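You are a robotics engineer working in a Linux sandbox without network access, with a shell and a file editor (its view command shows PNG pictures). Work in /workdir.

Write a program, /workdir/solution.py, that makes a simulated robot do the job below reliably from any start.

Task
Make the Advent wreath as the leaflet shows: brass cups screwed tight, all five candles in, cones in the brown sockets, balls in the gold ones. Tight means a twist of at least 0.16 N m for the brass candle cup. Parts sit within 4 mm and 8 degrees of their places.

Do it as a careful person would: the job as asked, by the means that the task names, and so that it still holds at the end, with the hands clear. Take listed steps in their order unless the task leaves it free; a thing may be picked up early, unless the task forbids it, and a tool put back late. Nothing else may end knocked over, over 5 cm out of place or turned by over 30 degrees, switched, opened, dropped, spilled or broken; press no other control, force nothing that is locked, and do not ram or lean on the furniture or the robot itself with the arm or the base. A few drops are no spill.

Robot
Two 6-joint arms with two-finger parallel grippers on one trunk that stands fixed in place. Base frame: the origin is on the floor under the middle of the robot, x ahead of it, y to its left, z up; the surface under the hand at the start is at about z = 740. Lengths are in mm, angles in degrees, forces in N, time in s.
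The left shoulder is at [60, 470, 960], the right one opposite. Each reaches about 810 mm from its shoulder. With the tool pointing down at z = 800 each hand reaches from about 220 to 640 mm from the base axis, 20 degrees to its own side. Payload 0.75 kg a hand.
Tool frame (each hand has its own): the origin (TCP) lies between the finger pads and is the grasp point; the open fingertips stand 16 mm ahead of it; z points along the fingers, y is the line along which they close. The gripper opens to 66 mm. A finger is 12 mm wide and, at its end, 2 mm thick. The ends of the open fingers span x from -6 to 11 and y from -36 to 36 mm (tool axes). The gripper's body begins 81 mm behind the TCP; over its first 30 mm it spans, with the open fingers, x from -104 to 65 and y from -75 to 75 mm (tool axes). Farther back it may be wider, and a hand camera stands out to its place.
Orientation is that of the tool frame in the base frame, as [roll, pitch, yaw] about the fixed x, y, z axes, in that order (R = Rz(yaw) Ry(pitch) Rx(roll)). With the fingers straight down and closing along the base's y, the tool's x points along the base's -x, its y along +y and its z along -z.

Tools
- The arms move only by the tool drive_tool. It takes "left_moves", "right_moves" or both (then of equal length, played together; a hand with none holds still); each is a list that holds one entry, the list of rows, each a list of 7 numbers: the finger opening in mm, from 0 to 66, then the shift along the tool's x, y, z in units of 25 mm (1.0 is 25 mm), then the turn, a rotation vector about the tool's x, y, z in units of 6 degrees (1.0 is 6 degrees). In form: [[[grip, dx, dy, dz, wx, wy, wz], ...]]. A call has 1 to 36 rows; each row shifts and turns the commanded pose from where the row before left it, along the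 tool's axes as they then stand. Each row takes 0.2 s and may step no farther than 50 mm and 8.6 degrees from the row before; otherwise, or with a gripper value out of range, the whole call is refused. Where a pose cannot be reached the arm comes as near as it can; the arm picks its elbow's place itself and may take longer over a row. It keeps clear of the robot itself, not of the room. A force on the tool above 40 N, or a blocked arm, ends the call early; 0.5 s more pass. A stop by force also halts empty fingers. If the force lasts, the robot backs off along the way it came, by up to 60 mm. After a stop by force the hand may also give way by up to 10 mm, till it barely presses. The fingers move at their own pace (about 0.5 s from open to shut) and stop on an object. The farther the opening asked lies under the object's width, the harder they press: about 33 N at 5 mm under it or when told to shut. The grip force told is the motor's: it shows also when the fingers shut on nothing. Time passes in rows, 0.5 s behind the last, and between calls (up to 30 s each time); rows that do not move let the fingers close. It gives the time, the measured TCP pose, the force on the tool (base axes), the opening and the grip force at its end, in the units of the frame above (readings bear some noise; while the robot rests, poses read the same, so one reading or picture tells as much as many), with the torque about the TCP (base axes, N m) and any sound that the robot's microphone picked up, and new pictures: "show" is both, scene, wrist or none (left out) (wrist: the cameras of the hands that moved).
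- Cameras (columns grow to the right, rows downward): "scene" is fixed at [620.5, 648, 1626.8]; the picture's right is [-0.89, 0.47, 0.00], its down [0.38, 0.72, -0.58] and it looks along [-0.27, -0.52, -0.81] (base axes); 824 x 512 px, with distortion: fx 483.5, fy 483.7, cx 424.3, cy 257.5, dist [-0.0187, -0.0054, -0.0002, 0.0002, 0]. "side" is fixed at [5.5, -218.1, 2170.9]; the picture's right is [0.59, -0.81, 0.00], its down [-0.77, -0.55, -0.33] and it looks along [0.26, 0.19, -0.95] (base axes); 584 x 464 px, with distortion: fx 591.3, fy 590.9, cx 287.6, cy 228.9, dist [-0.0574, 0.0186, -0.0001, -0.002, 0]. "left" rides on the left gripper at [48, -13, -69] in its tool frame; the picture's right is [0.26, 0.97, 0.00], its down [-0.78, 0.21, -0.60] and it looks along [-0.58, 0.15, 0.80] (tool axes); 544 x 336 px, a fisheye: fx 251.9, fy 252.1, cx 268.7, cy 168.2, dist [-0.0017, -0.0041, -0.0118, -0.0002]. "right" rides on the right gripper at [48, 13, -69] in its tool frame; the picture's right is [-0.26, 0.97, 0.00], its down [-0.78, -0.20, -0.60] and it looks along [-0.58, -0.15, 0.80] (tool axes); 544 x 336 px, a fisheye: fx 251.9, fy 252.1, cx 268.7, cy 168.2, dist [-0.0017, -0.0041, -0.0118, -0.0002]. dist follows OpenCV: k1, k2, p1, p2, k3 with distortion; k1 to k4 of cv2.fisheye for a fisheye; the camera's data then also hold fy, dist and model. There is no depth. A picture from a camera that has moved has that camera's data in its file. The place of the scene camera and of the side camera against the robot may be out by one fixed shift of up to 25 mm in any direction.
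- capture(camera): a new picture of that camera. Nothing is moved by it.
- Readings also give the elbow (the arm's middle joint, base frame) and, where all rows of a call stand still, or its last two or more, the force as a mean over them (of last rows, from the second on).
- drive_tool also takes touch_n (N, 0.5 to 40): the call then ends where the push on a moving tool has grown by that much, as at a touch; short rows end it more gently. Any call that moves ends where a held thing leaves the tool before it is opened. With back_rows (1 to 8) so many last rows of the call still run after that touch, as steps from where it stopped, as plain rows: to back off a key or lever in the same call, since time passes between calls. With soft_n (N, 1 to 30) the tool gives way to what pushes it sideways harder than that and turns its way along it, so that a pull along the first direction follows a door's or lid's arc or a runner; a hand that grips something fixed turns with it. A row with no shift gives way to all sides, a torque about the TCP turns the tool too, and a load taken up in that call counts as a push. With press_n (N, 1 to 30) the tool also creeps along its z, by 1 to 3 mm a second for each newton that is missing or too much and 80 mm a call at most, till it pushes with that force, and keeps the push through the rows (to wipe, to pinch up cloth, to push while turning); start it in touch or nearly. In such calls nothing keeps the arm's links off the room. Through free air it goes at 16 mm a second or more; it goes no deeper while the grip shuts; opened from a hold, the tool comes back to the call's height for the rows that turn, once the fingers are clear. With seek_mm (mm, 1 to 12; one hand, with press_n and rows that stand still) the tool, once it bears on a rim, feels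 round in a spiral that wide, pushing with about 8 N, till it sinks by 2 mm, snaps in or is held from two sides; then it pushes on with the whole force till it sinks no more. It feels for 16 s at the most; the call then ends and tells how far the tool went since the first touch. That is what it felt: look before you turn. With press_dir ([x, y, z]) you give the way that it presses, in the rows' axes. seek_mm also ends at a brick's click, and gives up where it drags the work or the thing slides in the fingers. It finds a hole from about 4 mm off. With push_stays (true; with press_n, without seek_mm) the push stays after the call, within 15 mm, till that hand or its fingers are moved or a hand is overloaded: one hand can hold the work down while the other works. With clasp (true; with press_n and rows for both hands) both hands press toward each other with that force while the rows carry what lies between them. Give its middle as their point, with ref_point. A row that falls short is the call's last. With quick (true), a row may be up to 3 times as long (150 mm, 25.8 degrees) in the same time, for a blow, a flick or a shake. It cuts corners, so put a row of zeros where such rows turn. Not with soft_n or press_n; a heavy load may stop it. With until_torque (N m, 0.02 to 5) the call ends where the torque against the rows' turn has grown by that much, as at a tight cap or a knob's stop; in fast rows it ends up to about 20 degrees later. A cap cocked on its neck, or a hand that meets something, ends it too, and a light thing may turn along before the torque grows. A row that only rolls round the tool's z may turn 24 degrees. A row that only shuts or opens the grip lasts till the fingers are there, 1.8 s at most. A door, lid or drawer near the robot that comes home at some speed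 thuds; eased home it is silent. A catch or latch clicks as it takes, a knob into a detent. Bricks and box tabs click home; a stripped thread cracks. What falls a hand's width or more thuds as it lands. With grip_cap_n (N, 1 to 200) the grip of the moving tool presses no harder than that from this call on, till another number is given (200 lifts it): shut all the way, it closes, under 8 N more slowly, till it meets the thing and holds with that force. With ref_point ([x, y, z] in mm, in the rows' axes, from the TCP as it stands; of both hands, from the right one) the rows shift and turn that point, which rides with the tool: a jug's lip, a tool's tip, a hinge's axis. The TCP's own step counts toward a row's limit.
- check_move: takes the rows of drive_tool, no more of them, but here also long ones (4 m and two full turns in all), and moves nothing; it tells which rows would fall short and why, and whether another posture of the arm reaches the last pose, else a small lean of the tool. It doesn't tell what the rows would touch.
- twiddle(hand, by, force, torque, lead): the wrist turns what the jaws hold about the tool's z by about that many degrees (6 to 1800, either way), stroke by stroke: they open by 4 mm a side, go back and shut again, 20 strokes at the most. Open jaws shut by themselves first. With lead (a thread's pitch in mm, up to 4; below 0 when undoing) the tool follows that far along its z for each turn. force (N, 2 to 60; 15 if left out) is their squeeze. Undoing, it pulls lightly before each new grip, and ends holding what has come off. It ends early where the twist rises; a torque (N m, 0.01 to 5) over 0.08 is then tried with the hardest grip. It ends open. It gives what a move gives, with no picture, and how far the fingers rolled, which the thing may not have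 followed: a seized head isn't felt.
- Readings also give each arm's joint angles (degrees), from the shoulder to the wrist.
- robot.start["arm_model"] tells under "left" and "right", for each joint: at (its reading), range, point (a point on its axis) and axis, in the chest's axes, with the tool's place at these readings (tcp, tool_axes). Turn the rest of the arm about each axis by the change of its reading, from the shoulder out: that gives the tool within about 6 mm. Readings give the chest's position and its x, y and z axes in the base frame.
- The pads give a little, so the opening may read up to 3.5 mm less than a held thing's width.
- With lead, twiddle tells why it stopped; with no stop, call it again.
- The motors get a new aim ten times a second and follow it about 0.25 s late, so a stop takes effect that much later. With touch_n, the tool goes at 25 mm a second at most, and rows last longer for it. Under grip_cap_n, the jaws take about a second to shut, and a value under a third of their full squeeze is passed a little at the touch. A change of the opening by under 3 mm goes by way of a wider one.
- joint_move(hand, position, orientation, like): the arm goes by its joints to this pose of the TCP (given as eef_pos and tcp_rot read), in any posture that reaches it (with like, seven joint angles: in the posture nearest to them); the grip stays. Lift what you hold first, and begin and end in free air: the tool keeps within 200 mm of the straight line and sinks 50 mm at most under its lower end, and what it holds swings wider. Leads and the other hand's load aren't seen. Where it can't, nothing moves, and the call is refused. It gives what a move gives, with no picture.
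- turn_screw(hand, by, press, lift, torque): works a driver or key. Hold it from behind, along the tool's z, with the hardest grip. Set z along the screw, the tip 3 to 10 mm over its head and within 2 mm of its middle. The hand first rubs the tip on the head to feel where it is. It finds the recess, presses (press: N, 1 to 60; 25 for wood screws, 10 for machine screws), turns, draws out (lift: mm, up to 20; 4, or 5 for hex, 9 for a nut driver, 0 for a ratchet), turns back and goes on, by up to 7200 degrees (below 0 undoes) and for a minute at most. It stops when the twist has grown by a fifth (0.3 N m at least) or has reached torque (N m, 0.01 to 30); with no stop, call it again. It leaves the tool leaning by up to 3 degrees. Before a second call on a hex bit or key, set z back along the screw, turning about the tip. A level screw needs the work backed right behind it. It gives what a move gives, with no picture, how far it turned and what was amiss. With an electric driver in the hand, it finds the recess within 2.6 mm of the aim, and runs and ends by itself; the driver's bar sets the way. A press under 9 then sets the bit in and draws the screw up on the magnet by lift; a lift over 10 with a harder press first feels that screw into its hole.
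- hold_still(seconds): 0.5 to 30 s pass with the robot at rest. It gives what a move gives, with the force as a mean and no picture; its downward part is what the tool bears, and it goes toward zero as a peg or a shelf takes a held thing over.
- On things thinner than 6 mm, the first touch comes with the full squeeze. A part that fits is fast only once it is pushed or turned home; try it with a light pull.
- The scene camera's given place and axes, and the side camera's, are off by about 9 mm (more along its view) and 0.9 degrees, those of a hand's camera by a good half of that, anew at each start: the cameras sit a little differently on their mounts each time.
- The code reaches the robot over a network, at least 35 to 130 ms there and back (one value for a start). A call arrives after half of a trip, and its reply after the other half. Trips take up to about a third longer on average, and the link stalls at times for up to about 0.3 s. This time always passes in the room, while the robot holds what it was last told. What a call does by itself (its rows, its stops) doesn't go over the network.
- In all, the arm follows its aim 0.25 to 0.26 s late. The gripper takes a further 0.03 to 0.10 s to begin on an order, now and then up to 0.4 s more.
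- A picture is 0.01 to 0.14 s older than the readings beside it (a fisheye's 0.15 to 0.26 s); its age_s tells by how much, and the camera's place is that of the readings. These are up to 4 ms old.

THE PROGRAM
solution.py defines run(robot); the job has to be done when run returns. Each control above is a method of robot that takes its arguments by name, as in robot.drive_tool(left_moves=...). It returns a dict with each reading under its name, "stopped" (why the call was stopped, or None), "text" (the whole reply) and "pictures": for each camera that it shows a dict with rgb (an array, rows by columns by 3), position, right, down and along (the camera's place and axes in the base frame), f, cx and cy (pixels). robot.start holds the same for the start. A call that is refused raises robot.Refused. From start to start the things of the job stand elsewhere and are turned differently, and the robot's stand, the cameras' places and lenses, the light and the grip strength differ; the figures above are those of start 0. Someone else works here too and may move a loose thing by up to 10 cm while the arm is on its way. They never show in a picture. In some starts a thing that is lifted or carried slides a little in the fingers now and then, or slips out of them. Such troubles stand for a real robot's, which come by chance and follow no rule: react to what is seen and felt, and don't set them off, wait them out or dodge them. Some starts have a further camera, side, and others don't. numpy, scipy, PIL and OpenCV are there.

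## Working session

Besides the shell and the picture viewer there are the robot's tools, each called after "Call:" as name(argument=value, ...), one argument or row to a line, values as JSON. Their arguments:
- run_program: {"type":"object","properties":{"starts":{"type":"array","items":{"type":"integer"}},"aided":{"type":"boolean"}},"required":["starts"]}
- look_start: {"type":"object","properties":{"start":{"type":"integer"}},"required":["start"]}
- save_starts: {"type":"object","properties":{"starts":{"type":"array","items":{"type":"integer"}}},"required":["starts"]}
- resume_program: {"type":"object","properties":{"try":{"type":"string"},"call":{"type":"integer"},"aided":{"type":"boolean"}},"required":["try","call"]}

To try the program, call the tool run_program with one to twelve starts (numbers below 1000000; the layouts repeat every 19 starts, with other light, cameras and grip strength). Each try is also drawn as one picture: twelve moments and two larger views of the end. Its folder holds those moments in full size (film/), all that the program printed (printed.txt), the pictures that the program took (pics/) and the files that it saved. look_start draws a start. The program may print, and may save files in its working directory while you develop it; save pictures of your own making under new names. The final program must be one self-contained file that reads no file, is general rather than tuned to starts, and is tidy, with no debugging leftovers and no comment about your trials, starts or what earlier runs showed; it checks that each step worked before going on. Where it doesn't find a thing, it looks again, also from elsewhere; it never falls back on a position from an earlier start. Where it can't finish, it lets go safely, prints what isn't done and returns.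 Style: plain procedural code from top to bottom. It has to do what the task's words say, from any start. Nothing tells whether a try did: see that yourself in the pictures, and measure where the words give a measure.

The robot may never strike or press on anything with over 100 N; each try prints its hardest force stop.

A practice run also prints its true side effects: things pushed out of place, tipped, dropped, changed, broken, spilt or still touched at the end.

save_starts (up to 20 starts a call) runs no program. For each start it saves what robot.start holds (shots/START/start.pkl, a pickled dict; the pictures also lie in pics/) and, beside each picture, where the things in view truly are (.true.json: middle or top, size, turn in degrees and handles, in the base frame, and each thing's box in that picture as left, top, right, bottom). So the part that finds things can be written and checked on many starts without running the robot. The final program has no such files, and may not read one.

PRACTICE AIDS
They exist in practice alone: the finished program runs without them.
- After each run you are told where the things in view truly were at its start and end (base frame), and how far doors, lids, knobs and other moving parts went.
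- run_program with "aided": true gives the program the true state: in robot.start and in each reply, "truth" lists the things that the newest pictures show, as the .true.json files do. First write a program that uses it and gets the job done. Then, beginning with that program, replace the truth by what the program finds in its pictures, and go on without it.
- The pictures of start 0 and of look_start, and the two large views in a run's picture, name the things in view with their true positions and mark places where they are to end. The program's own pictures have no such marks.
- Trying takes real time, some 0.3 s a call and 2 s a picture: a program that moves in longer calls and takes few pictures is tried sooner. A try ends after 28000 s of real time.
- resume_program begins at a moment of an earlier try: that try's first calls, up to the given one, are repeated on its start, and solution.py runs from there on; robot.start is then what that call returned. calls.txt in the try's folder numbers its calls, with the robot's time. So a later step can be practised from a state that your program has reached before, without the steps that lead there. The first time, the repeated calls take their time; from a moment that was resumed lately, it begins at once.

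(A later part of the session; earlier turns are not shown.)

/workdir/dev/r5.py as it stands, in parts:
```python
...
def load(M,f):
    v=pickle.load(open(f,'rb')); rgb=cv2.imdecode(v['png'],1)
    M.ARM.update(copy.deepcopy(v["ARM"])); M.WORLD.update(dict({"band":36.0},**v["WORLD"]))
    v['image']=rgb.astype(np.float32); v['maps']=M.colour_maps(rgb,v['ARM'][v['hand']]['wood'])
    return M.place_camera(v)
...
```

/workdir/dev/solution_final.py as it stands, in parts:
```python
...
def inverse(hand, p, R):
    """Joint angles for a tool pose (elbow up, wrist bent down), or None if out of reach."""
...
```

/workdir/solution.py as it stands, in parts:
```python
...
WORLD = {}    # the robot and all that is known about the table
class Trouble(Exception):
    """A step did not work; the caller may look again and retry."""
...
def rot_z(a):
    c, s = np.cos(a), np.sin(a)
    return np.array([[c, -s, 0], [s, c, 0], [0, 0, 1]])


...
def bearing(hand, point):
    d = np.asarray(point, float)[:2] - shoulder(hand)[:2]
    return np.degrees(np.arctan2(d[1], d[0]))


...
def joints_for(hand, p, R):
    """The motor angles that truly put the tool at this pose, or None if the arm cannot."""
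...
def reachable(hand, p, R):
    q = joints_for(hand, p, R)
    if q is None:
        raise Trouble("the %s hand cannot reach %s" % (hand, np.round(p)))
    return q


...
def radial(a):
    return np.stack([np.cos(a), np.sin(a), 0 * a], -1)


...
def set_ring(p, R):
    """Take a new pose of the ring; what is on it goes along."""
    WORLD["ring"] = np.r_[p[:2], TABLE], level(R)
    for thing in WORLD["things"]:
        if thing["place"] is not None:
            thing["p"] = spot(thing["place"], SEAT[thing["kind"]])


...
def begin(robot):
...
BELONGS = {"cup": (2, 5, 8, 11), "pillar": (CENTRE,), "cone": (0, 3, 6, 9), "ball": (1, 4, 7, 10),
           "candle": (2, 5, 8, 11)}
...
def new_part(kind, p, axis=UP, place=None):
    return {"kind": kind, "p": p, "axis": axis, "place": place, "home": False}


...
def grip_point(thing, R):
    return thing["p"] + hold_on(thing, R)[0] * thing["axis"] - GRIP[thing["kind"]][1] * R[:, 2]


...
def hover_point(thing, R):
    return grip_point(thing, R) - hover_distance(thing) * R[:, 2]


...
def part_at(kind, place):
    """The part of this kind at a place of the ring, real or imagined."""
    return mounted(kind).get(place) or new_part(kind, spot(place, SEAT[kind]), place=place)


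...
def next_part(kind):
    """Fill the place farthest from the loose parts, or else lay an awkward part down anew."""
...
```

View /workdir/runs/042_start453/film.png

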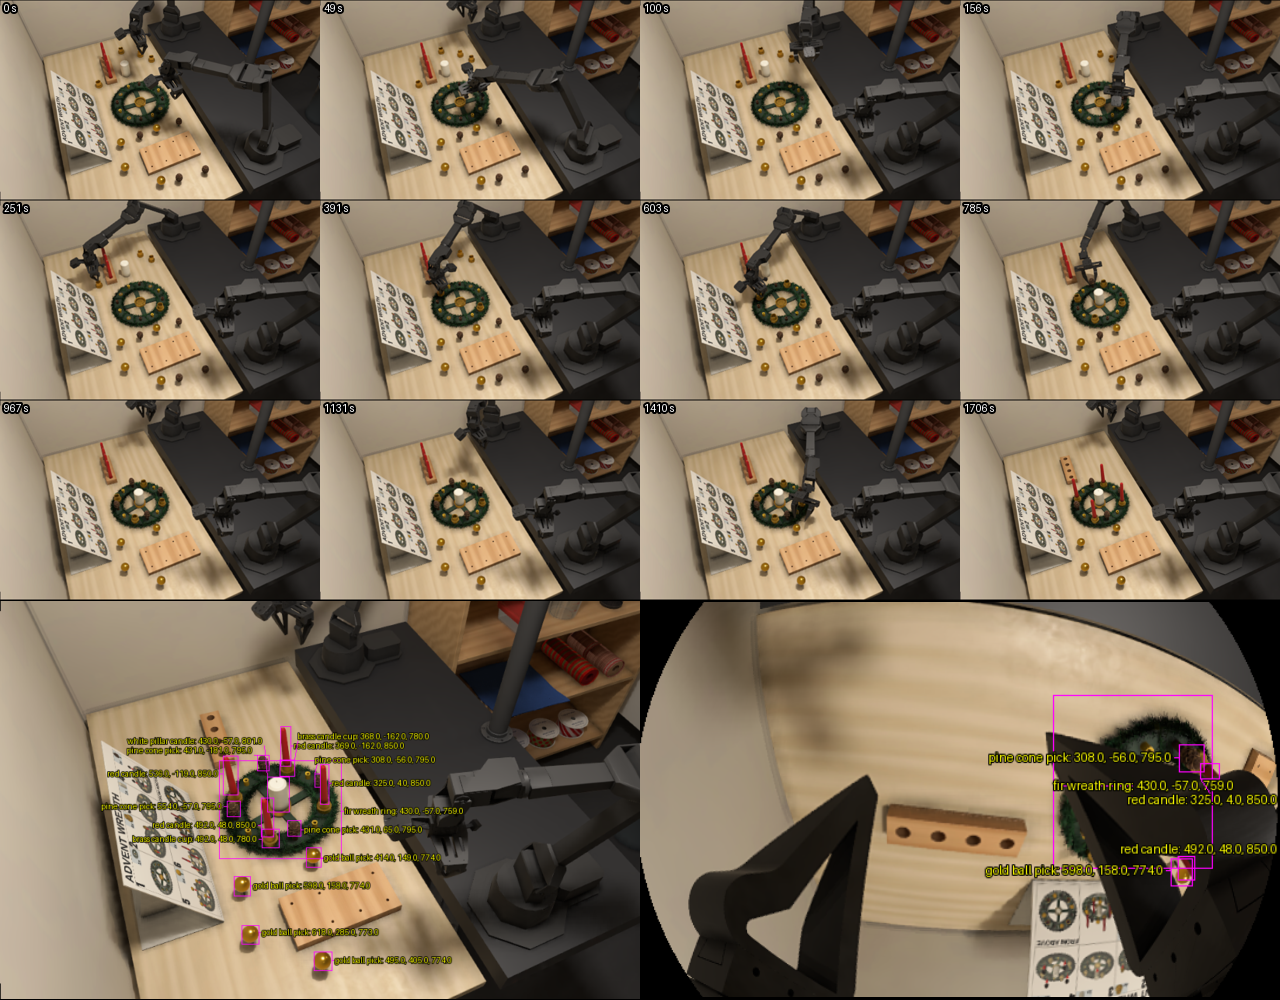

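```bash
cd /workdir; sed -n '1342,1556p' solution.py; sed -n '/^def joints_for/,/^def [a-z_]*(.*$/p' solution.py; sed -n '/^def parked/,/^def anchor/p' solution.py | head -50; sed -n '/^def move/,/^def roll/p' solution.py | head -80
```

```text
# ---------------------------------------------------------------- choosing grasps

# Where the pads meet a part (height on its axis, and how far ahead of the tool's origin), and its width there.
GRIP = {"cup": (26.0, 8.0, 28.0), "pillar": (80.0, 2.0, 50.0), "cone": (40.0, 5.0, 31.0), "ball": (48.0, 5.0, 38.0),
        "candle": (90.0, 9.0, 17.0)}
# Angles between tool and part at which the hand's camera sees the part's foot, the best first.
ANGLES = {"cup": (0, 12, 24), "pillar": (0, 10, 20), "cone": (20, 30, 40), "ball": (20, 30, 40), "candle": (10, 0, 20, 25)}
LYING_ANGLES = (40, 50, 60, 30)
# Angles for a part that is only laid down again; below zero the camera is on the side of its top.
# ENDWISE stands for taking a lying cup by its two ends.
ENDWISE = 180
SHIFT_ANGLES = (0, 20, 40, 46, 60, 75, 86, 96, 110, 140, -20, -60, -75, -86, -96, -110, -140, ENDWISE)
# The tilts at which it may be let go; from a slant a cup falls on to its foot.
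SHIFT_TILTS = {"cup": (0, 35, 104), "pillar": (0, 90), "cone": (86, 111), "ball": (70, 97), "candle": (0, 91)}
STEADY_TILTS = dict(TILTS, cone=(86, 111, 0), ball=(70, 97, 0))


def hold_on(thing, R):
    """Where along its axis a part is gripped in this attitude of the tool, and the room that it takes up there."""
    kind, (x, y, z) = thing["kind"], R.T @ thing["axis"]
    height, _, width = GRIP[kind]
    if kind == "cup" and abs(y) > 0.7:                  # by its ends
        return 17.0, 42.0
    if kind == "cup" and z > 0.2:                       # from below, by its base
        return 6.0, 40.0
    if kind == "cup":                                   # slanting fingers have to clear the base
        return height + min(4.0, 7 * np.hypot(x, y)), width
    if kind == "pillar" and (z > 0.05 or thing["axis"][2] < -0.95):      # from below, or on its head: near its foot
        return 20.0, width
    return height, width


def narrow(thing, R):
    """The least opening that lets the fingers pass round a part."""
    return hold_on(thing, R)[1] + 12


def opening(hand, thing, q):
    """How far to open the fingers round a part in this posture: wider where there is room."""
    least = narrow(thing, forward(hand, q + ARM[hand]["offset"])[1])
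    return min(OPEN, least + np.clip(2 * clearance_gauge(hand, least, (thing,))(q) - 10, 0, 10))


def grip_point(thing, R):
    return thing["p"] + hold_on(thing, R)[0] * thing["axis"] - GRIP[thing["kind"]][1] * R[:, 2]


def hover_distance(thing):
    """How far back along the tool the fingertips are clear of a part."""
    height, ahead, width = GRIP[thing["kind"]]
    return (SHAPE[thing["kind"]][-1][1] - height if standing(thing) else width / 2) + 38 - ahead


def hover_point(thing, R):
    return grip_point(thing, R) - hover_distance(thing) * R[:, 2]


def merit(hand, poses, clearance):
    """How well the arm works through these tool poses, the first being the one that needs care; None if it cannot.
    A pose like those in which it has failed more than once counts for less."""
    postures = [joints_for(hand, *pose) for pose in poses]
    if any(q is None or q[4] < np.radians(18) or np.abs(q[[3, 5]]).max() > np.radians(162) for q in postures):
        return None
    gap = min(clearance(q) for q in postures)
    elbow, wrist, spin = np.degrees(postures[0][[2, 4, 5]])
    stretch = max(0, 44 - elbow, 32 - np.degrees(postures[-1][2]))
    failures = sum(h == hand and np.linalg.norm(p - poses[0][0]) < 110 and np.trace(R.T @ poses[0][1]) > 2.6
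                   for h, p, R in WORLD["failures"])
    worth = min(gap, 12) - abs(spin) / 50 - stretch / 3 - max(0, 35 - wrist) / 3 - 6 * max(0, failures - 1)
    return worth if gap > 2 else None


def best_of(options):
    """The (merit, choice) pair of the highest merit, or None."""
    return max((option for option in options if option[0] is not None), key=lambda option: option[0], default=None)


def grasp_merit(hand, thing, R, clearance):
    p, hover = grip_point(thing, R), hover_point(thing, R)
    return merit(hand, [(point, R) for point in (p, (p + hover) / 2, hover, p + 50 * UP)], clearance)


def attitudes(hand, thing, angle):
    """The tool's attitudes at this angle to a part's axis, with the fingers closing level."""
    x, y, z = thing["axis"]
    tilt, heading = np.degrees([np.arccos(z), np.arctan2(y, x)])
    if angle == ENDWISE:
        return [pointing(heading + across, pitch) for across in (90, -90) for pitch in (0, 15, -15, 30, -30, 45, -45)
                if thing["kind"] == "cup" and 75 < tilt < 120]
    if abs(z) > 0.95:
        pitch = angle if z > 0 else angle % 360 - 180
        return [pointing(bearing(hand, thing["p"]) + turn, pitch) for turn in range(-150, 151, 15) if -50 < pitch < 100]
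    return [pointing(heading + 90 - 90 * s, angle - s * tilt) for s in (1, -1) if abs(angle - s * tilt) < 55]


def choose_grasp(hand, thing, angle, ignore=(), skew=False):
    """The best attitude of the tool at this angle to a part: (merit, attitude), or None.
    With skew, the fingers may at need close a little askew on a lying part."""
    options = [(0, R) for R in attitudes(hand, thing, angle)]
    if skew and abs(thing["axis"][2]) < 0.5:
        turns = (-10, 10) if thing["kind"] == "pillar" else (-12, 12, -24, 24)
        options += [(abs(turn) / 4, rot_z(np.radians(turn)) @ R) for _, R in options for turn in turns]
    clearance = options and clearance_gauge(hand, narrow(thing, options[0][1]), (thing, *ignore))
    return best_of((worth - drawback, R) for drawback, R in options
                   for worth in [grasp_merit(hand, thing, R, clearance)] if worth is not None)


def part_at(kind, place):
    """The part of this kind at a place of the ring, real or imagined."""
    return mounted(kind).get(place) or new_part(kind, spot(place, SEAT[kind]), place=place)


def seating_merit(hand, goal, angle, thing, spare):
    """How well a part gripped at this angle can be seated, with so many mm of reach to spare; None if it cannot."""
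    farther = dict(goal, p=goal["p"] + spare * radial(np.radians(bearing(hand, goal["p"]))))
    worth, R = choose_grasp(hand, goal, angle, (thing,)) or (None, None)
    return worth if R is not None and grasp_merit(hand, farther, R, lambda q: 12) is not None else None


def best_route(things, places, spare=18.0):
    """The best way to take one of these parts to one of these places: (hand, part, angle, goal), or None."""
    routes, seatings = [], {}
    for thing in things:
        kind = thing["kind"]
        for hand in SIDE:
            for rank, angle in enumerate(ANGLES[kind] if standing(thing) else LYING_ANGLES * (kind in PICKS)):
                grasp = choose_grasp(hand, thing, angle)
                for place in places if grasp else ():
                    key, goal = (hand, angle, place, thing["place"]), part_at(kind, place)
                    if key not in seatings:
                        seatings[key] = seating_merit(hand, goal, angle, thing, spare)
                    if seatings[key] is not None:
                        merits = grasp[0], seatings[key]
                        drawback = 0.7 * rank + 4 * WORLD["fell short"].count((hand, angle, place))
                        routes.append((min(merits) + 0.3 * max(merits) - drawback, (hand, thing, angle, goal)))
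    return (best_of(routes) or (None, None))[1]


def relayed_route(kind, place, spare):
    """A route that fills a place; if no hand reaches both it and a loose part, one by way of a nearer place."""
    parts = mounted(kind)
    route = best_route([parts[place]] if place in parts else loose(kind), [place], spare)
    if route or place in parts:
        return route
    stages = [k for k in usable(kind) if best_route([part_at(kind, k)], [place], spare) and best_route(loose(kind), [k])]
    return best_route([parts[k] for k in stages if k in parts], [place], spare) or best_route(loose(kind), stages)


def clear_spots(hand, room, ignore=()):
    """A few points of the bare table within a hand's easy reach; those with this much room and near the ring first."""
    X, Y = np.meshgrid(np.arange(240.0, 620, 20), np.arange(-560.0, 561, 20))
    points = np.stack([X.ravel(), Y.ravel(), np.full(X.size, TABLE)], -1)
    points = points[np.abs(np.linalg.norm((points - shoulder(hand))[:, :2], axis=1) - 420) < 140]
    cylinders, from_ring = posts(ignore), np.linalg.norm(points - WORLD["ring"][0], axis=1)
    gaps = np.min([(cdist(points[:, :2], cylinders[:, :2]) - cylinders[:, 2]).min(1), from_ring - RING_RADIUS,
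                   points[:, 0] - PLATFORM_EDGE, points[:, 1] - WORLD["wall"], leaflet_distance(points)]
                  + [box_distance(name, points)[0] for name in WORLD["boxes"]], 0)
    spots = []
    for i in np.argsort(0.05 * from_ring - np.minimum(gaps, room)):
        if len(spots) < 4 and gaps[i] > room / 2 and all(np.linalg.norm(points[i] - s) > 70 for s in spots):
            spots.append(points[i])
    return spots


def rests(hand, kind, tilts, ignore=()):
    """Poses in which a hand might leave a part on the bare table."""
    return [resting(kind, point, heading, tilt) for tilt in tilts
            for point in clear_spots(hand, 60 + 0.25 * SHAPE[kind][-1][1] * (1 + (tilt > 0)), ignore)
            for heading in range(0, 360, 30 if tilt else 360)]


def at_rest(goal):
    """Where a part that is let go in this pose ends."""
    return goal if tilt_of(goal) > 45 else new_part(goal["kind"], np.r_[goal["p"][:2], TABLE])


def shifts(thing, tilts, ignore=()):
    """The ways to lay a part down anew at one of these tilts, as pairs of merit and route, the best first."""
    ways = []
    for hand in SIDE:
        grasps = [(angle, grasp[0]) for angle in SHIFT_ANGLES
                  for grasp in [choose_grasp(hand, thing, angle, ignore, skew=True)] if grasp]
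        for goal in rests(hand, thing["kind"], tilts, (thing, *ignore)) if grasps else ():
            way = best_of((min(worth, landing[0]) - abs(abs(angle) - tilt_of(thing)) / 20, (hand, thing, angle, goal))
                          for angle, worth in grasps
                          for landing in [choose_grasp(hand, goal, angle, (thing, *ignore))] if landing)
            ways += [way] if way else []
    return sorted(ways, key=lambda way: -way[0])


def best_shift(things, places):
    """A way to lay an awkward part down anew so that a route opens, or so that it can be stood up next;
    failing that, one that takes it out of a tight spot or nearer upright."""
    for thing in things:
        upright = [tilt for tilt in SHIFT_TILTS[thing["kind"]] if tilt < 45]
        ways = []
        for tilts in (upright, SHIFT_TILTS[thing["kind"]][len(upright):]):
            found = shifts(thing, tilts)
            ways += [way for _, way in found]
            for some in (found[:3], found[3:12], found[12:]):
                ends = [at_rest(way[3]) for _, way in some]
                route = best_route(ends, places)
                if route:
                    return next(way for (_, way), end in zip(some, ends) if end is route[1])
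        if ways and tilt_of(ways[0][3]) < min(45, tilt_of(thing) - 30):
            return ways[0]
        for way in ways if upright and not standing(thing) else ():
            if any(worth > 6 for worth, _ in shifts(way[3], upright, (thing,))):
                return way
        cramped = all((choose_grasp(hand, thing, angle) or [0])[0] < 6 for hand in SIDE for angle in SHIFT_ANGLES)
        if ways and (cramped or tilt_of(ways[0][3]) < tilt_of(thing) - 30):
            return ways[0]
    return None


def joints_for(hand, p, R):
    """The motor angles that truly put the tool at this pose, or None if the arm cannot."""
    q = inverse(hand, np.asarray(p, float), R)
    if q is None:
        return None
    q = q - ARM[hand]["offset"]
    return q if np.all(q > JOINT_LOW) and np.all(q < JOINT_HIGH) else None


# ---------------------------------------------------------------- motion

# Friction: a moving joint comes to rest this far behind its aim.
LAG = np.radians([0.32, 0.66, 0.48, 0.10, 0.12, 0.25])


def read_pose(reply, hand):
def parked(hand):
    return bool(np.linalg.norm(ARM[hand]["p"] - parking(hand)[0]) < 30)


def park(hand):
    if not parked(hand):
        travel(hand, *parking(hand))


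# ---------------------------------------------------------------- choosing grasps

# Where the pads meet a part (height on its axis, and how far ahead of the tool's origin), and its width there.
GRIP = {"cup": (26.0, 8.0, 28.0), "pillar": (80.0, 2.0, 50.0), "cone": (40.0, 5.0, 31.0), "ball": (48.0, 5.0, 38.0),
        "candle": (90.0, 9.0, 17.0)}
# Angles between tool and part at which the hand's camera sees the part's foot, the best first.
ANGLES = {"cup": (0, 12, 24), "pillar": (0, 10, 20), "cone": (20, 30, 40), "ball": (20, 30, 40), "candle": (10, 0, 20, 25)}
LYING_ANGLES = (40, 50, 60, 30)
# Angles for a part that is only laid down again; below zero the camera is on the side of its top.
# ENDWISE stands for taking a lying cup by its two ends.
ENDWISE = 180
SHIFT_ANGLES = (0, 20, 40, 46, 60, 75, 86, 96, 110, 140, -20, -60, -75, -86, -96, -110, -140, ENDWISE)
# The tilts at which it may be let go; from a slant a cup falls on to its foot.
SHIFT_TILTS = {"cup": (0, 35, 104), "pillar": (0, 90), "cone": (86, 111), "ball": (70, 97), "candle": (0, 91)}
STEADY_TILTS = dict(TILTS, cone=(86, 111, 0), ball=(70, 97, 0))


def hold_on(thing, R):
    """Where along its axis a part is gripped in this attitude of the tool, and the room that it takes up there."""
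    kind, (x, y, z) = thing["kind"], R.T @ thing["axis"]
    height, _, width = GRIP[kind]
    if kind == "cup" and abs(y) > 0.7:                  # by its ends
        return 17.0, 42.0
    if kind == "cup" and z > 0.2:                       # from below, by its base
        return 6.0, 40.0
    if kind == "cup":                                   # slanting fingers have to clear the base
        return height + min(4.0, 7 * np.hypot(x, y)), width
    if kind == "pillar" and (z > 0.05 or thing["axis"][2] < -0.95):      # from below, or on its head: near its foot
        return 20.0, width
    return height, width


def narrow(thing, R):
    """The least opening that lets the fingers pass round a part."""
    return hold_on(thing, R)[1] + 12


def opening(hand, thing, q):
    """How far to open the fingers round a part in this posture: wider where there is room."""
    least = narrow(thing, forward(hand, q + ARM[hand]["offset"])[1])
    return min(OPEN, least + np.clip(2 * clearance_gauge(hand, least, (thing,))(q) - 10, 0, 10))
def move(hand, p, R, step=30.0):
    """Take the tool along a straight line to a pose."""
    p0, R0 = here(hand)
    turn = to_vector(R0.T @ R)
    n = int(max(np.linalg.norm(p - p0) / step, np.degrees(np.linalg.norm(turn)) / 6)) + 1
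    return follow(hand, [reachable(hand, p0 + (p - p0) * s, R0 @ from_vector(turn * s)) for s in np.arange(1, n + 1) / n])


def tip_at(hand, tip):
    return ARM[hand]["p"] + ARM[hand]["R"] @ tip


def nudge(hand, tip, target, height=1.0, step=6.0, push=0.0):
    """A slow, short move of a point of the tool, the shoulder pushing so many mm further down.
    Waist and elbow stick and slip, so they are left at rest."""
    arm = ARM[hand]
    start = tip_at(hand, tip)
    free = [1, 3, 4] if abs(target[2] - start[2]) > height else [3, 4]
    n = int(np.linalg.norm(target - start) / step) + 1
    q, aims = arm["q"].copy(), []
    for k in range(1, n + 1):
        for _ in range(2):
            p, R = forward(hand, q + arm["offset"])
            J = jacobian(hand, q + arm["offset"], p + R @ tip)[:len(free), free]
            miss = start + (target - start) * k / n - p - R @ tip
            q[free] += np.linalg.solve(J.T @ J + 100 * np.eye(len(free)), J.T @ miss[:len(free)])
        aims.append(q + np.sign(q - arm["q"]) * LAG)
    aims[-1][1] += push / np.linalg.norm((start - shoulder(hand))[:2])
    return drive(hand, aims)


def settle(hand, tip, target, across=1.0, height=1.5, tries=4):
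    """Nudge until that point of the tool has arrived."""
    for _ in range(tries):
        miss = target - tip_at(hand, tip)
        if np.hypot(miss[0], miss[1]) < across and abs(miss[2]) < height:
            return
        if np.hypot(miss[0], miss[1]) > 4.5:
            move(hand, ARM[hand]["p"] + miss, ARM[hand]["R"], step=10)
        else:
            nudge(hand, tip, target, height)


def set_grip(hand, width):
    return drive(hand, [], width, rest=1)


def roll(hand, degrees, per_row, **options):
```

```bash
cd /workdir/runs/042_start453; ls | head; ls pics | wc -l; awk '{print substr($0,1,170)}' calls.txt | awk '$0 ~ /./' | sed -n '880,960p'; ls pics | grep right | grep json | awk -F_ '$1>850 && $1<1060' | tr '\n' ' '
```

```text
calls.txt
film
film.png
pics
printed.txt
solution.py
584
880 1131.6 s capture
881 1135.2 s drive_tool
882 1136.1 s drive_tool
883 1136.2 s capture
884 1139.8 s drive_tool
885 1140.7 s drive_tool
886 1140.8 s capture
887 1144.2 s drive_tool
888 1145.1 s drive_tool
889 1145.2 s capture
890 1146.9 s drive_tool
891 1147.9 s drive_tool
892 1147.9 s capture
893 1150.3 s drive_tool
894 1153.1 s drive_tool
895 1154.0 s drive_tool
896 1154.1 s capture
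897 1155.4 s drive_tool
898 1156.4 s drive_tool
899 1156.4 s capture
900 1159.0 s drive_tool
901 1160.0 s drive_tool
902 1160.0 s capture
903 1163.6 s drive_tool
904 1164.6 s drive_tool
905 1164.6 s capture
906 1168.2 s drive_tool
907 1169.2 s drive_tool
908 1169.2 s capture
909 1172.6 s drive_tool
910 1173.5 s drive_tool
911 1173.6 s capture
912 1175.4 s drive_tool
913 1176.3 s drive_tool
914 1176.4 s capture
915 1178.8 s drive_tool
916 1192.7 s drive_tool
917 1193.6 s drive_tool
918 1193.7 s capture
919 1194.5 s drive_tool
920 1195.2 s joint_move
921 1196.2 s drive_tool
922 1197.3 s drive_tool
923 1198.1 s joint_move
924 1201.2 s drive_tool
925 1202.2 s drive_tool
926 1202.2 s capture
927 1203.8 s drive_tool
928 1204.8 s drive_tool
929 1204.8 s capture
930 1206.6 s drive_tool
931 1207.5 s drive_tool
932 1207.6 s capture
933 1211.2 s drive_tool
934 1212.1 s drive_tool
935 1212.2 s capture
936 1215.7 s drive_tool
937 1216.7 s drive_tool
938 1216.7 s capture
939 1219.3 s drive_tool
940 1220.3 s drive_tool
941 1220.3 s capture
942 1221.9 s drive_tool
943 1222.8 s drive_tool
944 1222.9 s capture
945 1224.1 s drive_tool
946 1227.2 s drive_tool
947 1228.2 s drive_tool
948 1228.2 s capture
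949 1230.0 s drive_tool
950 1231.0 s drive_tool
951 1231.0 s capture
952 1233.0 s drive_tool
953 1233.9 s drive_tool
954 1234.0 s capture
955 1237.6 s drive_tool
956 1238.5 s drive_tool
957 1238.6 s capture
958 1242.2 s drive_tool
959 1243.1 s drive_tool
960 1243.2 s capture
1000_right.json 1003_right.json 1030_right.json 1038_right.json 1041_right.json 1044_right.json 1047_right.json 1050_right.json 1053_right.json 1056_right.json 870_right.json 878_right.json 881_right.json 884_right.json 887_right.json 890_right.json 893_right.json 897_right.json 923_right.json 931_right.json 934_right.json 938_right.json 941_right.json 944_right.json 947_right.json 950_right.json 977_right.json 985_right.json 988_right.json 991_right.json 994_right.json 997_right.json 
```

```bash
cd /workdir; sed -n '12,112p' solution.py; sed -n '712,736p' solution.py; stat -c '%y %n' runs/042_start4*/calls.txt runs/042_start4*/film.png | sort
```

```text
# ---------------------------------------------------------------- geometry

TABLE = 740.0
# The robot's platform, and the half width and the top of each arm's foot on it.
PLATFORM_EDGE, PLATFORM_TOP = 181.0, 835.0
FOOT_SIZE, FOOT_TOP = 76.0, 985.0
UP = np.array([0.0, 0.0, 1.0])
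SIDE = {"left": 1.0, "right": -1.0}
OTHER = {"left": "right", "right": "left"}
UPPER_ARM, ELBOW_STEP, FOREARM, HAND_LENGTH = 300.0, 59.55, 300.0, 199.8
JOINT_LOW = np.radians([-170, -100, 24, -170, -100, -170])
JOINT_HIGH = np.radians([170, 67, 172, 170, 122, 170])
OPEN = 66.0

ARM = {}      # per hand: readings, command, calibration, what it holds
WORLD = {}    # the robot and all that is known about the table


class Trouble(Exception):
    """A step did not work; the caller may look again and retry."""


def unit(v):
    return v / (np.linalg.norm(v, axis=-1, keepdims=True) + 1e-12)


def rot_y(a):
    c, s = np.cos(a), np.sin(a)
    return np.array([[c, 0, s], [0, 1, 0], [-s, 0, c]])


def rot_z(a):
    c, s = np.cos(a), np.sin(a)
    return np.array([[c, -s, 0], [s, c, 0], [0, 0, 1]])


def from_vector(v):
    return cv2.Rodrigues(np.asarray(v, float))[0]


def to_vector(R):
    return Rotation.from_matrix(R).as_rotvec()


def pointing(yaw, pitch=0.0):
    """Tool axes: fingers down, leaning forward by pitch toward the direction yaw (degrees)."""
    return rot_z(np.radians(yaw)) @ rot_y(np.radians(180.0 - pitch))


def shoulder(hand):
    return np.array([60.0, 470.0 * SIDE[hand], 960.0])


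def bearing(hand, point):
    d = np.asarray(point, float)[:2] - shoulder(hand)[:2]
    return np.degrees(np.arctan2(d[1], d[0]))


def chain(hand, q):
    """Tool place and axes, and each joint's place and axis."""
    R1 = rot_z(q[0])
    R2 = R1 @ rot_y(q[1])
    R3 = R2 @ rot_y(q[2])
    R4 = R3 @ rot_z(q[3])
    R5 = R4 @ rot_y(q[4])
    R6 = R5 @ rot_z(q[5])
    base = shoulder(hand)
    elbow = base + R2 @ [ELBOW_STEP, 0, UPPER_ARM]
    wrist = elbow + FOREARM * R3[:, 2]
    places = np.array([base, base, elbow, wrist, wrist, wrist])
    axes = np.array([UP, R2[:, 1], R3[:, 1], R4[:, 2], R5[:, 1], R6[:, 2]])
    return wrist + HAND_LENGTH * R6[:, 2], R6, places, axes


def forward(hand, q):
    return chain(hand, q)[:2]


def jacobian(hand, q, point=None):
    p, _, places, axes = chain(hand, q)
    return np.vstack([np.cross(axes, (p if point is None else point) - places).T, axes.T])


def inverse(hand, p, R):
    """Joint angles for a tool pose (elbow up, wrist bent down), or None if out of reach."""
    w = p - HAND_LENGTH * R[:, 2] - shoulder(hand)
    reach = np.hypot(w[0], w[1])
    link, step = np.hypot(ELBOW_STEP, UPPER_ARM), np.arctan2(ELBOW_STEP, UPPER_ARM)
    cosine = (w @ w - link ** 2 - FOREARM ** 2) / (2 * link * FOREARM)
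    if abs(cosine) > 1:
        return None
    bend = np.arccos(cosine)
    waist = np.arctan2(w[1], w[0])
    lean = np.arctan2(reach, w[2]) - np.arctan2(FOREARM * np.sin(bend), link + FOREARM * np.cos(bend)) - step
    M = (rot_z(waist) @ rot_y(lean + bend + step)).T @ R
    return np.array([waist, lean, bend + step, np.arctan2(M[1, 2], M[0, 2]),
                     np.arccos(np.clip(M[2, 2], -1, 1)), np.arctan2(M[2, 1], -M[2, 0])])


def joints_for(hand, p, R):
    """The motor angles that truly put the tool at this pose, or None if the arm cannot."""
        WORLD.update(sightings=[], calibration=np.zeros(24))
        if min(sight_ring("right"), sight_ring("left")) >= 5 and WORLD["misfit"] < 3:
            return
    raise Trouble("the ring was not seen well enough")


def begin(robot):
    start = robot.start
    ring_at, leaflet_at = np.array([[400.0, -50.0, TABLE], [620.0, -50.0, TABLE]])    # where to look first
    WORLD.update({"robot": robot, "things": [], "boxes": {}, "band": FIR_BAND, "wall": -np.inf,
                  "ring": (ring_at, np.eye(3)), "leaflet": (leaflet_at, np.eye(3)),
                  "step": None, "surveys": 0, "failures": [], "fell short": [], "doubted": [], "refuted": []})
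    for hand in SIDE:
        picture = start["pictures"][hand]
        p, R = read_pose(start, hand)
        axes = Rotation.from_matrix(np.array([picture["right"], picture["down"], picture["along"]]).T).as_matrix()
        mount = R.T @ (np.array(picture["position"]) - p), R.T @ axes
        ARM[hand] = {"offset": np.zeros(6), "bias": np.zeros(6), "mount": mount, "camera": mount,
                     "grip": OPEN, "held": None, "adrift": True, "wood": table_colour(picture["rgb"])}
    note(start)
    for hand, arm in ARM.items():
        arm["command"] = arm["q"] - droop(hand, arm["q"])
        anchor(hand)


1970-01-01 00:00:00.000000000 +0000 runs/042_start443/calls.txt
1970-01-01 00:00:00.000000000 +0000 runs/042_start443/film.png
1970-01-01 00:00:00.000000000 +0000 runs/042_start444/calls.txt
1970-01-01 00:00:00.000000000 +0000 runs/042_start444/film.png
1970-01-01 00:00:00.000000000 +0000 runs/042_start445/calls.txt
1970-01-01 00:00:00.000000000 +0000 runs/042_start445/film.png
1970-01-01 00:00:00.000000000 +0000 runs/042_start446/calls.txt
1970-01-01 00:00:00.000000000 +0000 runs/042_start446/film.png
1970-01-01 00:00:00.000000000 +0000 runs/042_start447/calls.txt
1970-01-01 00:00:00.000000000 +0000 runs/042_start447/film.png
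1970-01-01 00:00:00.000000000 +0000 runs/042_start448/calls.txt
1970-01-01 00:00:00.000000000 +0000 runs/042_start448/film.png
1970-01-01 00:00:00.000000000 +0000 runs/042_start449/calls.txt
1970-01-01 00:00:00.000000000 +0000 runs/042_start449/film.png
1970-01-01 00:00:00.000000000 +0000 runs/042_start450/calls.txt
1970-01-01 00:00:00.000000000 +0000 runs/042_start450/film.png
1970-01-01 00:00:00.000000000 +0000 runs/042_start451/calls.txt
1970-01-01 00:00:00.000000000 +0000 runs/042_start451/film.png
1970-01-01 00:00:00.000000000 +0000 runs/042_start452/calls.txt
1970-01-01 00:00:00.000000000 +0000 runs/042_start452/film.png
1970-01-01 00:00:00.000000000 +0000 runs/042_start453/calls.txt
1970-01-01 00:00:00.000000000 +0000 runs/042_start453/film.png
1970-01-01 00:00:00.000000000 +0000 runs/042_start454/calls.txt
1970-01-01 00:00:00.000000000 +0000 runs/042_start454/film.png
```

```bash
cd /workdir; python3 - <<'E'
import json,numpy as np,solution as S
from scipy.spatial.transform import Rotation
np.set_printoptions(precision=1,suppress=True)
Rc=Rotation.from_matrix(np.array([[-0.26,0.97,0],[-0.78,-0.20,-0.60],[-0.58,-0.15,0.80]]).T).as_matrix(); pc=np.array([48,13,-69.])
import glob
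for n in (870,923,977,1030):
    j=json.load(open('runs/042_start453/pics/%d_right.json'%n))
    A=Rotation.from_matrix(np.array([j['right'],j['down'],j['along']]).T).as_matrix()
    R=A@Rc.T; p=np.array(j['position'])-R@pc
    print(n,p,R[:,2]*100,R[:,0]*100,np.degrees(S.inverse('right',p,R)), (lambda q: None if q is None else np.degrees(q))(S.inverse('right',np.array([416,147,792.]),R)))
E
```

```text
870 [387.3 115.7 825.3] [ 44.2  42.9 -78.8] [-55.2 -56.3 -61.6] [ 64.5  52.9  58.7 -22.4  34.2  33.9] [ 63.3  69.1  32.9 -17.2  42.9  27. ]
923 [386.9 118.4 827.7] [ 43.9  43.7 -78.5] [-54.8 -56.2 -62. ] [ 64.5  53.   58.2 -21.8  34.1  33.3] [ 63.1  68.5  34.1 -17.   41.8  26.7]
977 [384.9 118.2 828.7] [ 43.6  43.2 -78.9] [-55.3 -56.3 -61.4] [ 64.7  52.9  58.1 -21.5  34.8  33.3] [ 63.1  69.   33.  -16.6  42.8  26.4]
1030 [387.  117.4 826.6] [ 44.   43.7 -78.4] [-55.  -55.9 -62.1] [ 64.5  52.9  58.6 -22.1  33.7  33.8] [ 63.2  68.5  34.2 -17.1  41.7  27. ]
```

View /workdir/runs/042_start453/pics/923_right.png

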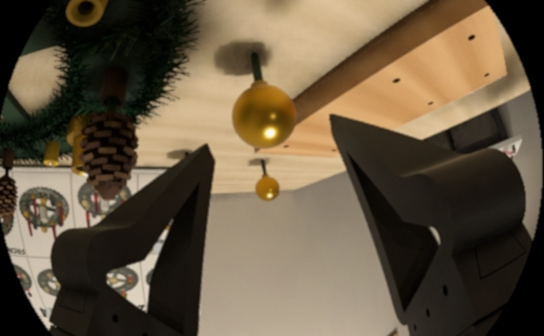

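```bash
cd /workdir/dev; python3 - <<'E'
import glob
def sub(a,b):
    hits=[f for f in sorted(glob.glob('p[0-9]_*.py')) if a in open(f).read()]
    assert len(hits)==1,(a,hits)
    s=open(hits[0]).read(); assert s.count(a)==1
    open(hits[0],'w').write(s.replace(a,b))
sub('''        raise Trouble("the %s hand cannot reach''','''        WORLD["out of reach"].append((hand, p))
        raise Trouble("the %s hand cannot reach''')
sub('''"step": None, "surveys": 0, "failures": [], "fell short": [], "doubted": [], "refuted": []})''',
    '''"step": None, "surveys": 0,
                  "failures": [], "fell short": [], "out of reach": [], "doubted": [], "refuted": []})''')
sub('''    p, hover = grip_point(thing, R), hover_point(thing, R)
''','''    """The merit of a grasp; each time a loose part has proved out of reach, it needs more reach to spare."""
    p, hover = grip_point(thing, R), hover_point(thing, R)
    spare = 6 * sum(h == hand and np.linalg.norm(point - p) < 40 for h, point in WORLD["out of reach"])
    if spare and thing["place"] is None and joints_for(hand, p + spare * radial(np.radians(bearing(hand, p))), R) is None:
        return None
''')
E
python3 final.py; cd ..; diff solution.py solution_042.py; grep -n "except Trouble" solution.py; ls shots | head -3
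cat > chk/reach453.py <<'E'
import sys,pickle,glob,types,numpy as np
sys.path.insert(0,'/workdir')
import solution as S
start=pickle.load(open(sorted(glob.glob('/workdir/shots/*/start.pkl'))[0],'rb'))
S.anchor=lambda hand:None
S.begin(types.SimpleNamespace(start=start))
S.set_ring(np.array([430,-57,740.]),S.rot_z(np.radians(15)))
S.WORLD['leaflet']=(np.array([660,-60,740.]),np.eye(3))
for k in ('cup','cone'):
    S.WORLD['things']+=[dict(S.part_at(k,p),home=True) for p in S.BELONGS[k]]
S.WORLD['things'].append(dict(S.part_at('pillar',S.CENTRE),home=True))
base=list(S.WORLD['things'])
S.carry=lambda r,k:print('   ',r[0],r[1]['p'],r[2],np.round(r[3]['p']))
for d in (0,2,4,6,9):
    S.WORLD['things']=base+[S.new_part('ball',np.array([x,y,740.])) for x,y in ((414-d*.5,149-d*.87),(618,285),(598,158),(495,405))]
    print(d)
    for n in range(3):
        S.WORLD['out of reach']=[('right',np.array([416,147,792.]))]*n
        S.next_part('ball')
E
timeout 50 python3 chk/reach453.py
```

```text
unused globals []
2247 lines; longest 126
225d224
<         WORLD["out of reach"].append((hand, p))
724,725c723
<                   "step": None, "surveys": 0,
<                   "failures": [], "fell short": [], "out of reach": [], "doubted": [], "refuted": []})
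---
>                   "step": None, "surveys": 0, "failures": [], "fell short": [], "doubted": [], "refuted": []})
1422d1419
<     """The merit of a grasp; each time a loose part has proved out of reach, it needs more reach to spare."""
1424,1426d1420
<     spare = 6 * sum(h == hand and np.linalg.norm(point - p) < 40 for h, point in WORLD["out of reach"])
<     if spare and thing["place"] is None and joints_for(hand, p + spare * radial(np.radians(bearing(hand, p))), R) is None:
<         return None
0
1
10
0
    right [414. 149. 740.] 40 [ 491. -163.  760.]
    left [618. 285. 740.] 20 [ 324. -118.  760.]
    left [618. 285. 740.] 20 [ 324. -118.  760.]
2
    right [413.   147.26 740.  ] 40 [ 491. -163.  760.]
    left [618. 285. 740.] 20 [ 324. -118.  760.]
    left [618. 285. 740.] 20 [ 324. -118.  760.]
4
    right [412.   145.52 740.  ] 40 [ 491. -163.  760.]
    right [412.   145.52 740.  ] 40 [ 491. -163.  760.]
    left [618. 285. 740.] 20 [ 324. -118.  760.]
6
    right [411.   143.78 740.  ] 40 [ 491. -163.  760.]
    right [411.   143.78 740.  ] 40 [ 491. -163.  760.]
    left [618. 285. 740.] 20 [ 324. -118.  760.]
9
    right [409.5  141.17 740.  ] 40 [ 491. -163.  760.]
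    right [409.5  141.17 740.  ] 40 [ 491. -163.  760.]
    left [618. 285. 740.] 20 [ 324. -118.  760.]
```

Call:
run_program(
  starts=[453,455,456,457],
)

```text
start 453: the program ran to its end; ended at 1394 s after 1169 calls; force stops 0; side effects: none; picture: runs/043_start453/film.png
truly, at the start (base frame, mm): fir wreath ring middle [427.0, -62.0, 759.0], turned -92.0 degrees; red candle middle [525.0, -294.0, 821.0], turned -93.0 degrees; pine cone pick middle [297.0, 155.0, 775.0], turned -175.0 degrees; gold ball pick middle [414.0, 149.0, 774.0], turned 21.0 degrees; red candle middle [522.0, -350.0, 821.0], turned -93.0 degrees; pine cone pick middle [502.0, 153.0, 775.0], turned -51.0 degrees; gold ball pick middle [618.0, 285.0, 773.0], turned 178.0 degrees; red candle middle [518.0, -406.0, 821.0], turned -93.0 degrees; pine cone pick middle [419.0, 422.0, 775.0], turned -113.0 degrees; gold ball pick middle [598.0, 158.0, 774.0], turned -100.0 degrees; red candle middle [515.0, -462.0, 821.0], turned -93.0 degrees; pine cone pick middle [297.0, 433.0, 775.0], turned 92.0 degrees; gold ball pick middle [495.0, 405.0, 774.0], turned 21.0 degrees; white pillar candle middle [430.0, -307.0, 790.0], turned -14.0 degrees; brass candle cup middle [293.0, -437.0, 758.0], turned -146.0 degrees; brass candle cup middle [245.0, -363.0, 758.0], turned 56.0 degrees
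truly, at the end (base frame, mm): fir wreath ring middle [429.0, -56.0, 759.0], turned -76.0 degrees; red candle middle [367.0, -161.0, 850.0], turned -69.0 degrees; pine cone pick middle [427.0, -177.0, 795.0], turned 111.0 degrees; gold ball pick middle [323.0, -116.0, 793.0], turned -48.0 degrees; red candle middle [324.0, 6.0, 850.0], turned -77.0 degrees; pine cone pick middle [550.0, -59.0, 795.0], turned -78.0 degrees; gold ball pick middle [536.0, 3.0, 793.0], turned 122.0 degrees; red candle middle [534.0, -119.0, 850.0], turned -95.0 degrees; pine cone pick middle [307.0, -54.0, 795.0], turned 115.0 degrees; gold ball pick middle [489.0, -162.0, 793.0], turned -110.0 degrees; red candle middle [492.0, 49.0, 850.0], turned -63.0 degrees; pine cone pick middle [431.0, 65.0, 795.0], turned -38.0 degrees; gold ball pick middle [370.0, 49.0, 794.0], turned -70.0 degrees; white pillar candle middle [429.0, -56.0, 801.0], turned 10.0 degrees; brass candle cup middle [534.0, -119.0, 780.0], turned -111.0 degrees; brass candle cup middle [492.0, 48.0, 780.0], turned 58.0 degrees
Trouble: the right hand cannot reach [416. 147. 792.]

start 455: the program ran to its end; ended at 1434 s after 1188 calls; force stops 0; side effects: none; picture: runs/043_start455/film.png
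truly, at the start (base frame, mm): fir wreath ring middle [417.0, -66.0, 759.0], turned -92.0 degrees; red candle middle [525.0, -286.0, 821.0], turned -93.0 degrees; pine cone pick middle [292.0, 159.0, 775.0], turned -174.0 degrees; gold ball pick middle [421.0, 166.0, 774.0], turned -22.0 degrees; red candle middle [522.0, -342.0, 821.0], turned -93.0 degrees; pine cone pick middle [547.0, 409.0, 775.0], turned -99.0 degrees; gold ball pick middle [269.0, 418.0, 773.0], turned 81.0 degrees; red candle middle [519.0, -398.0, 821.0], turned -93.0 degrees; pine cone pick middle [486.0, 423.0, 775.0], turned -19.0 degrees; gold ball pick middle [613.0, 357.0, 774.0], turned -59.0 degrees; red candle middle [515.0, -454.0, 821.0], turned -93.0 degrees; pine cone pick middle [648.0, 231.0, 775.0], turned -62.0 degrees; gold ball pick middle [494.0, 173.0, 774.0], turned 93.0 degrees; white pillar candle middle [439.0, -413.0, 790.0], turned 99.0 degrees; brass candle cup middle [399.0, -496.0, 758.0], turned -72.0 degrees; brass candle cup middle [429.0, -273.0, 758.0], turned 81.0 degrees
truly, at the end (base frame, mm): fir wreath ring middle [421.0, -69.0, 759.0], turned -75.0 degrees; red candle middle [358.0, -174.0, 850.0], turned -70.0 degrees; pine cone pick middle [417.0, -191.0, 795.0], turned -145.0 degrees; gold ball pick middle [315.0, -129.0, 793.0], turned -110.0 degrees; red candle middle [316.0, -7.0, 850.0], turned -75.0 degrees; pine cone pick middle [421.0, 53.0, 795.0], turned 174.0 degrees; gold ball pick middle [361.0, 37.0, 793.0], turned -65.0 degrees; red candle middle [525.0, -131.0, 850.0], turned -96.0 degrees; pine cone pick middle [300.0, -67.0, 795.0], turned -140.0 degrees; gold ball pick middle [481.0, -177.0, 793.0], turned -128.0 degrees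; red candle middle [483.0, 36.0, 850.0], turned -105.0 degrees; pine cone pick middle [543.0, -70.0, 795.0], turned -156.0 degrees; gold ball pick middle [528.0, -9.0, 794.0], turned 36.0 degrees; white pillar candle middle [421.0, -70.0, 801.0], turned 140.0 degrees; brass candle cup middle [526.0, -131.0, 780.0], turned -68.0 degrees; brass candle cup middle [315.0, -7.0, 780.0], turned 137.0 degrees

start 456: the program ran to its end; ended at 1590 s after 1263 calls; force stops 0; side effects: none; picture: runs/043_start456/film.png
truly, at the start (base frame, mm): fir wreath ring middle [392.0, 12.0, 759.0], turned -179.0 degrees; red candle middle [483.0, -238.0, 821.0], turned -89.0 degrees; pine cone pick middle [226.0, 222.0, 775.0], turned 143.0 degrees; gold ball pick middle [571.0, 417.0, 774.0], turned 174.0 degrees; red candle middle [484.0, -294.0, 821.0], turned -89.0 degrees; pine cone pick middle [267.0, 460.0, 775.0], turned 140.0 degrees; gold ball pick middle [470.0, 220.0, 773.0], turned 137.0 degrees; red candle middle [485.0, -350.0, 821.0], turned -89.0 degrees; pine cone pick middle [430.0, 461.0, 775.0], turned 76.0 degrees; gold ball pick middle [491.0, 511.0, 774.0], turned 16.0 degrees; red candle middle [485.0, -406.0, 821.0], turned -89.0 degrees; pine cone pick middle [351.0, 249.0, 775.0], turned -166.0 degrees; gold ball pick middle [586.0, 323.0, 774.0], turned 10.0 degrees; white pillar candle middle [379.0, -416.0, 790.0], turned 177.0 degrees; brass candle cup middle [407.0, -284.0, 758.0], turned 174.0 degrees; brass candle cup middle [213.0, -312.0, 758.0], turned 160.0 degrees
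truly, at the end (base frame, mm): fir wreath ring middle [395.0, 7.0, 759.0], turned 178.0 degrees; red candle middle [306.0, -78.0, 850.0], turned -61.0 degrees; pine cone pick middle [360.0, -111.0, 795.0], turned -119.0 degrees; gold ball pick middle [515.0, 36.0, 793.0], turned 167.0 degrees; red candle middle [479.0, -82.0, 850.0], turned -98.0 degrees; pine cone pick middle [431.0, 122.0, 795.0], turned 176.0 degrees; gold ball pick middle [275.0, -24.0, 793.0], turned 143.0 degrees; red candle middle [310.0, 95.0, 850.0], turned -70.0 degrees; pine cone pick middle [511.0, -28.0, 795.0], turned 74.0 degrees; gold ball pick middle [367.0, 124.0, 794.0], turned 12.0 degrees; red candle middle [483.0, 90.0, 850.0], turned -55.0 degrees; pine cone pick middle [280.0, 41.0, 795.0], turned -174.0 degrees; gold ball pick middle [422.0, -112.0, 793.0], turned -65.0 degrees; white pillar candle middle [395.0, 7.0, 801.0], turned -94.0 degrees; brass candle cup middle [311.0, 95.0, 780.0], turned 20.0 degrees; brass candle cup middle [483.0, 91.0, 780.0], turned -73.0 degrees
Trouble: the cup did not go into its place
Trouble: a cup is not where it was thought to be

start 457: the program ran to its end; ended at 1409 s after 1140 calls; force stops 0; side effects: none; picture: runs/043_start457/film.png
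truly, at the start (base frame, mm): fir wreath ring middle [373.0, -17.0, 759.0], turned -90.0 degrees; red candle middle [514.0, -253.0, 821.0], turned -86.0 degrees; pine cone pick middle [456.0, 272.0, 775.0], turned -110.0 degrees; gold ball pick middle [258.0, 209.0, 774.0], turned -5.0 degrees; red candle middle [517.0, -309.0, 821.0], turned -86.0 degrees; pine cone pick middle [572.0, 395.0, 775.0], turned -78.0 degrees; gold ball pick middle [362.0, 184.0, 773.0], turned 106.0 degrees; red candle middle [521.0, -365.0, 821.0], turned -86.0 degrees; pine cone pick middle [587.0, 319.0, 775.0], turned -31.0 degrees; gold ball pick middle [234.0, 465.0, 774.0], turned 49.0 degrees; red candle middle [524.0, -421.0, 821.0], turned -86.0 degrees; pine cone pick middle [356.0, 427.0, 775.0], turned 16.0 degrees; gold ball pick middle [483.0, 196.0, 774.0], turned -138.0 degrees; white pillar candle middle [389.0, -481.0, 790.0], turned -91.0 degrees; brass candle cup middle [239.0, -235.0, 758.0], turned -5.0 degrees; brass candle cup middle [344.0, -350.0, 758.0], turned -170.0 degrees
truly, at the end (base frame, mm): fir wreath ring middle [376.0, -17.0, 759.0], turned -87.0 degrees; red candle middle [294.0, -108.0, 850.0], turned -56.0 degrees; pine cone pick middle [257.0, 10.0, 795.0], turned -154.0 degrees; gold ball pick middle [259.0, -54.0, 793.0], turned 54.0 degrees; red candle middle [466.0, -99.0, 850.0], turned -93.0 degrees; pine cone pick middle [496.0, -43.0, 795.0], turned -163.0 degrees; gold ball pick middle [415.0, -134.0, 794.0], turned 125.0 degrees; red candle middle [285.0, 64.0, 850.0], turned -62.0 degrees; pine cone pick middle [349.0, -135.0, 795.0], turned -123.0 degrees; gold ball pick middle [337.0, 100.0, 794.0], turned -95.0 degrees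; red candle middle [458.0, 73.0, 850.0], turned -54.0 degrees; pine cone pick middle [400.0, 102.0, 795.0], turned -83.0 degrees; gold ball pick middle [492.0, 20.0, 793.0], turned 164.0 degrees; white pillar candle middle [376.0, -17.0, 801.0], turned -35.0 degrees; brass candle cup middle [285.0, 65.0, 780.0], turned -86.0 degrees; brass candle cup middle [466.0, -99.0, 780.0], turned -61.0 degrees
Trouble: a cup is not where it was thought to be
```

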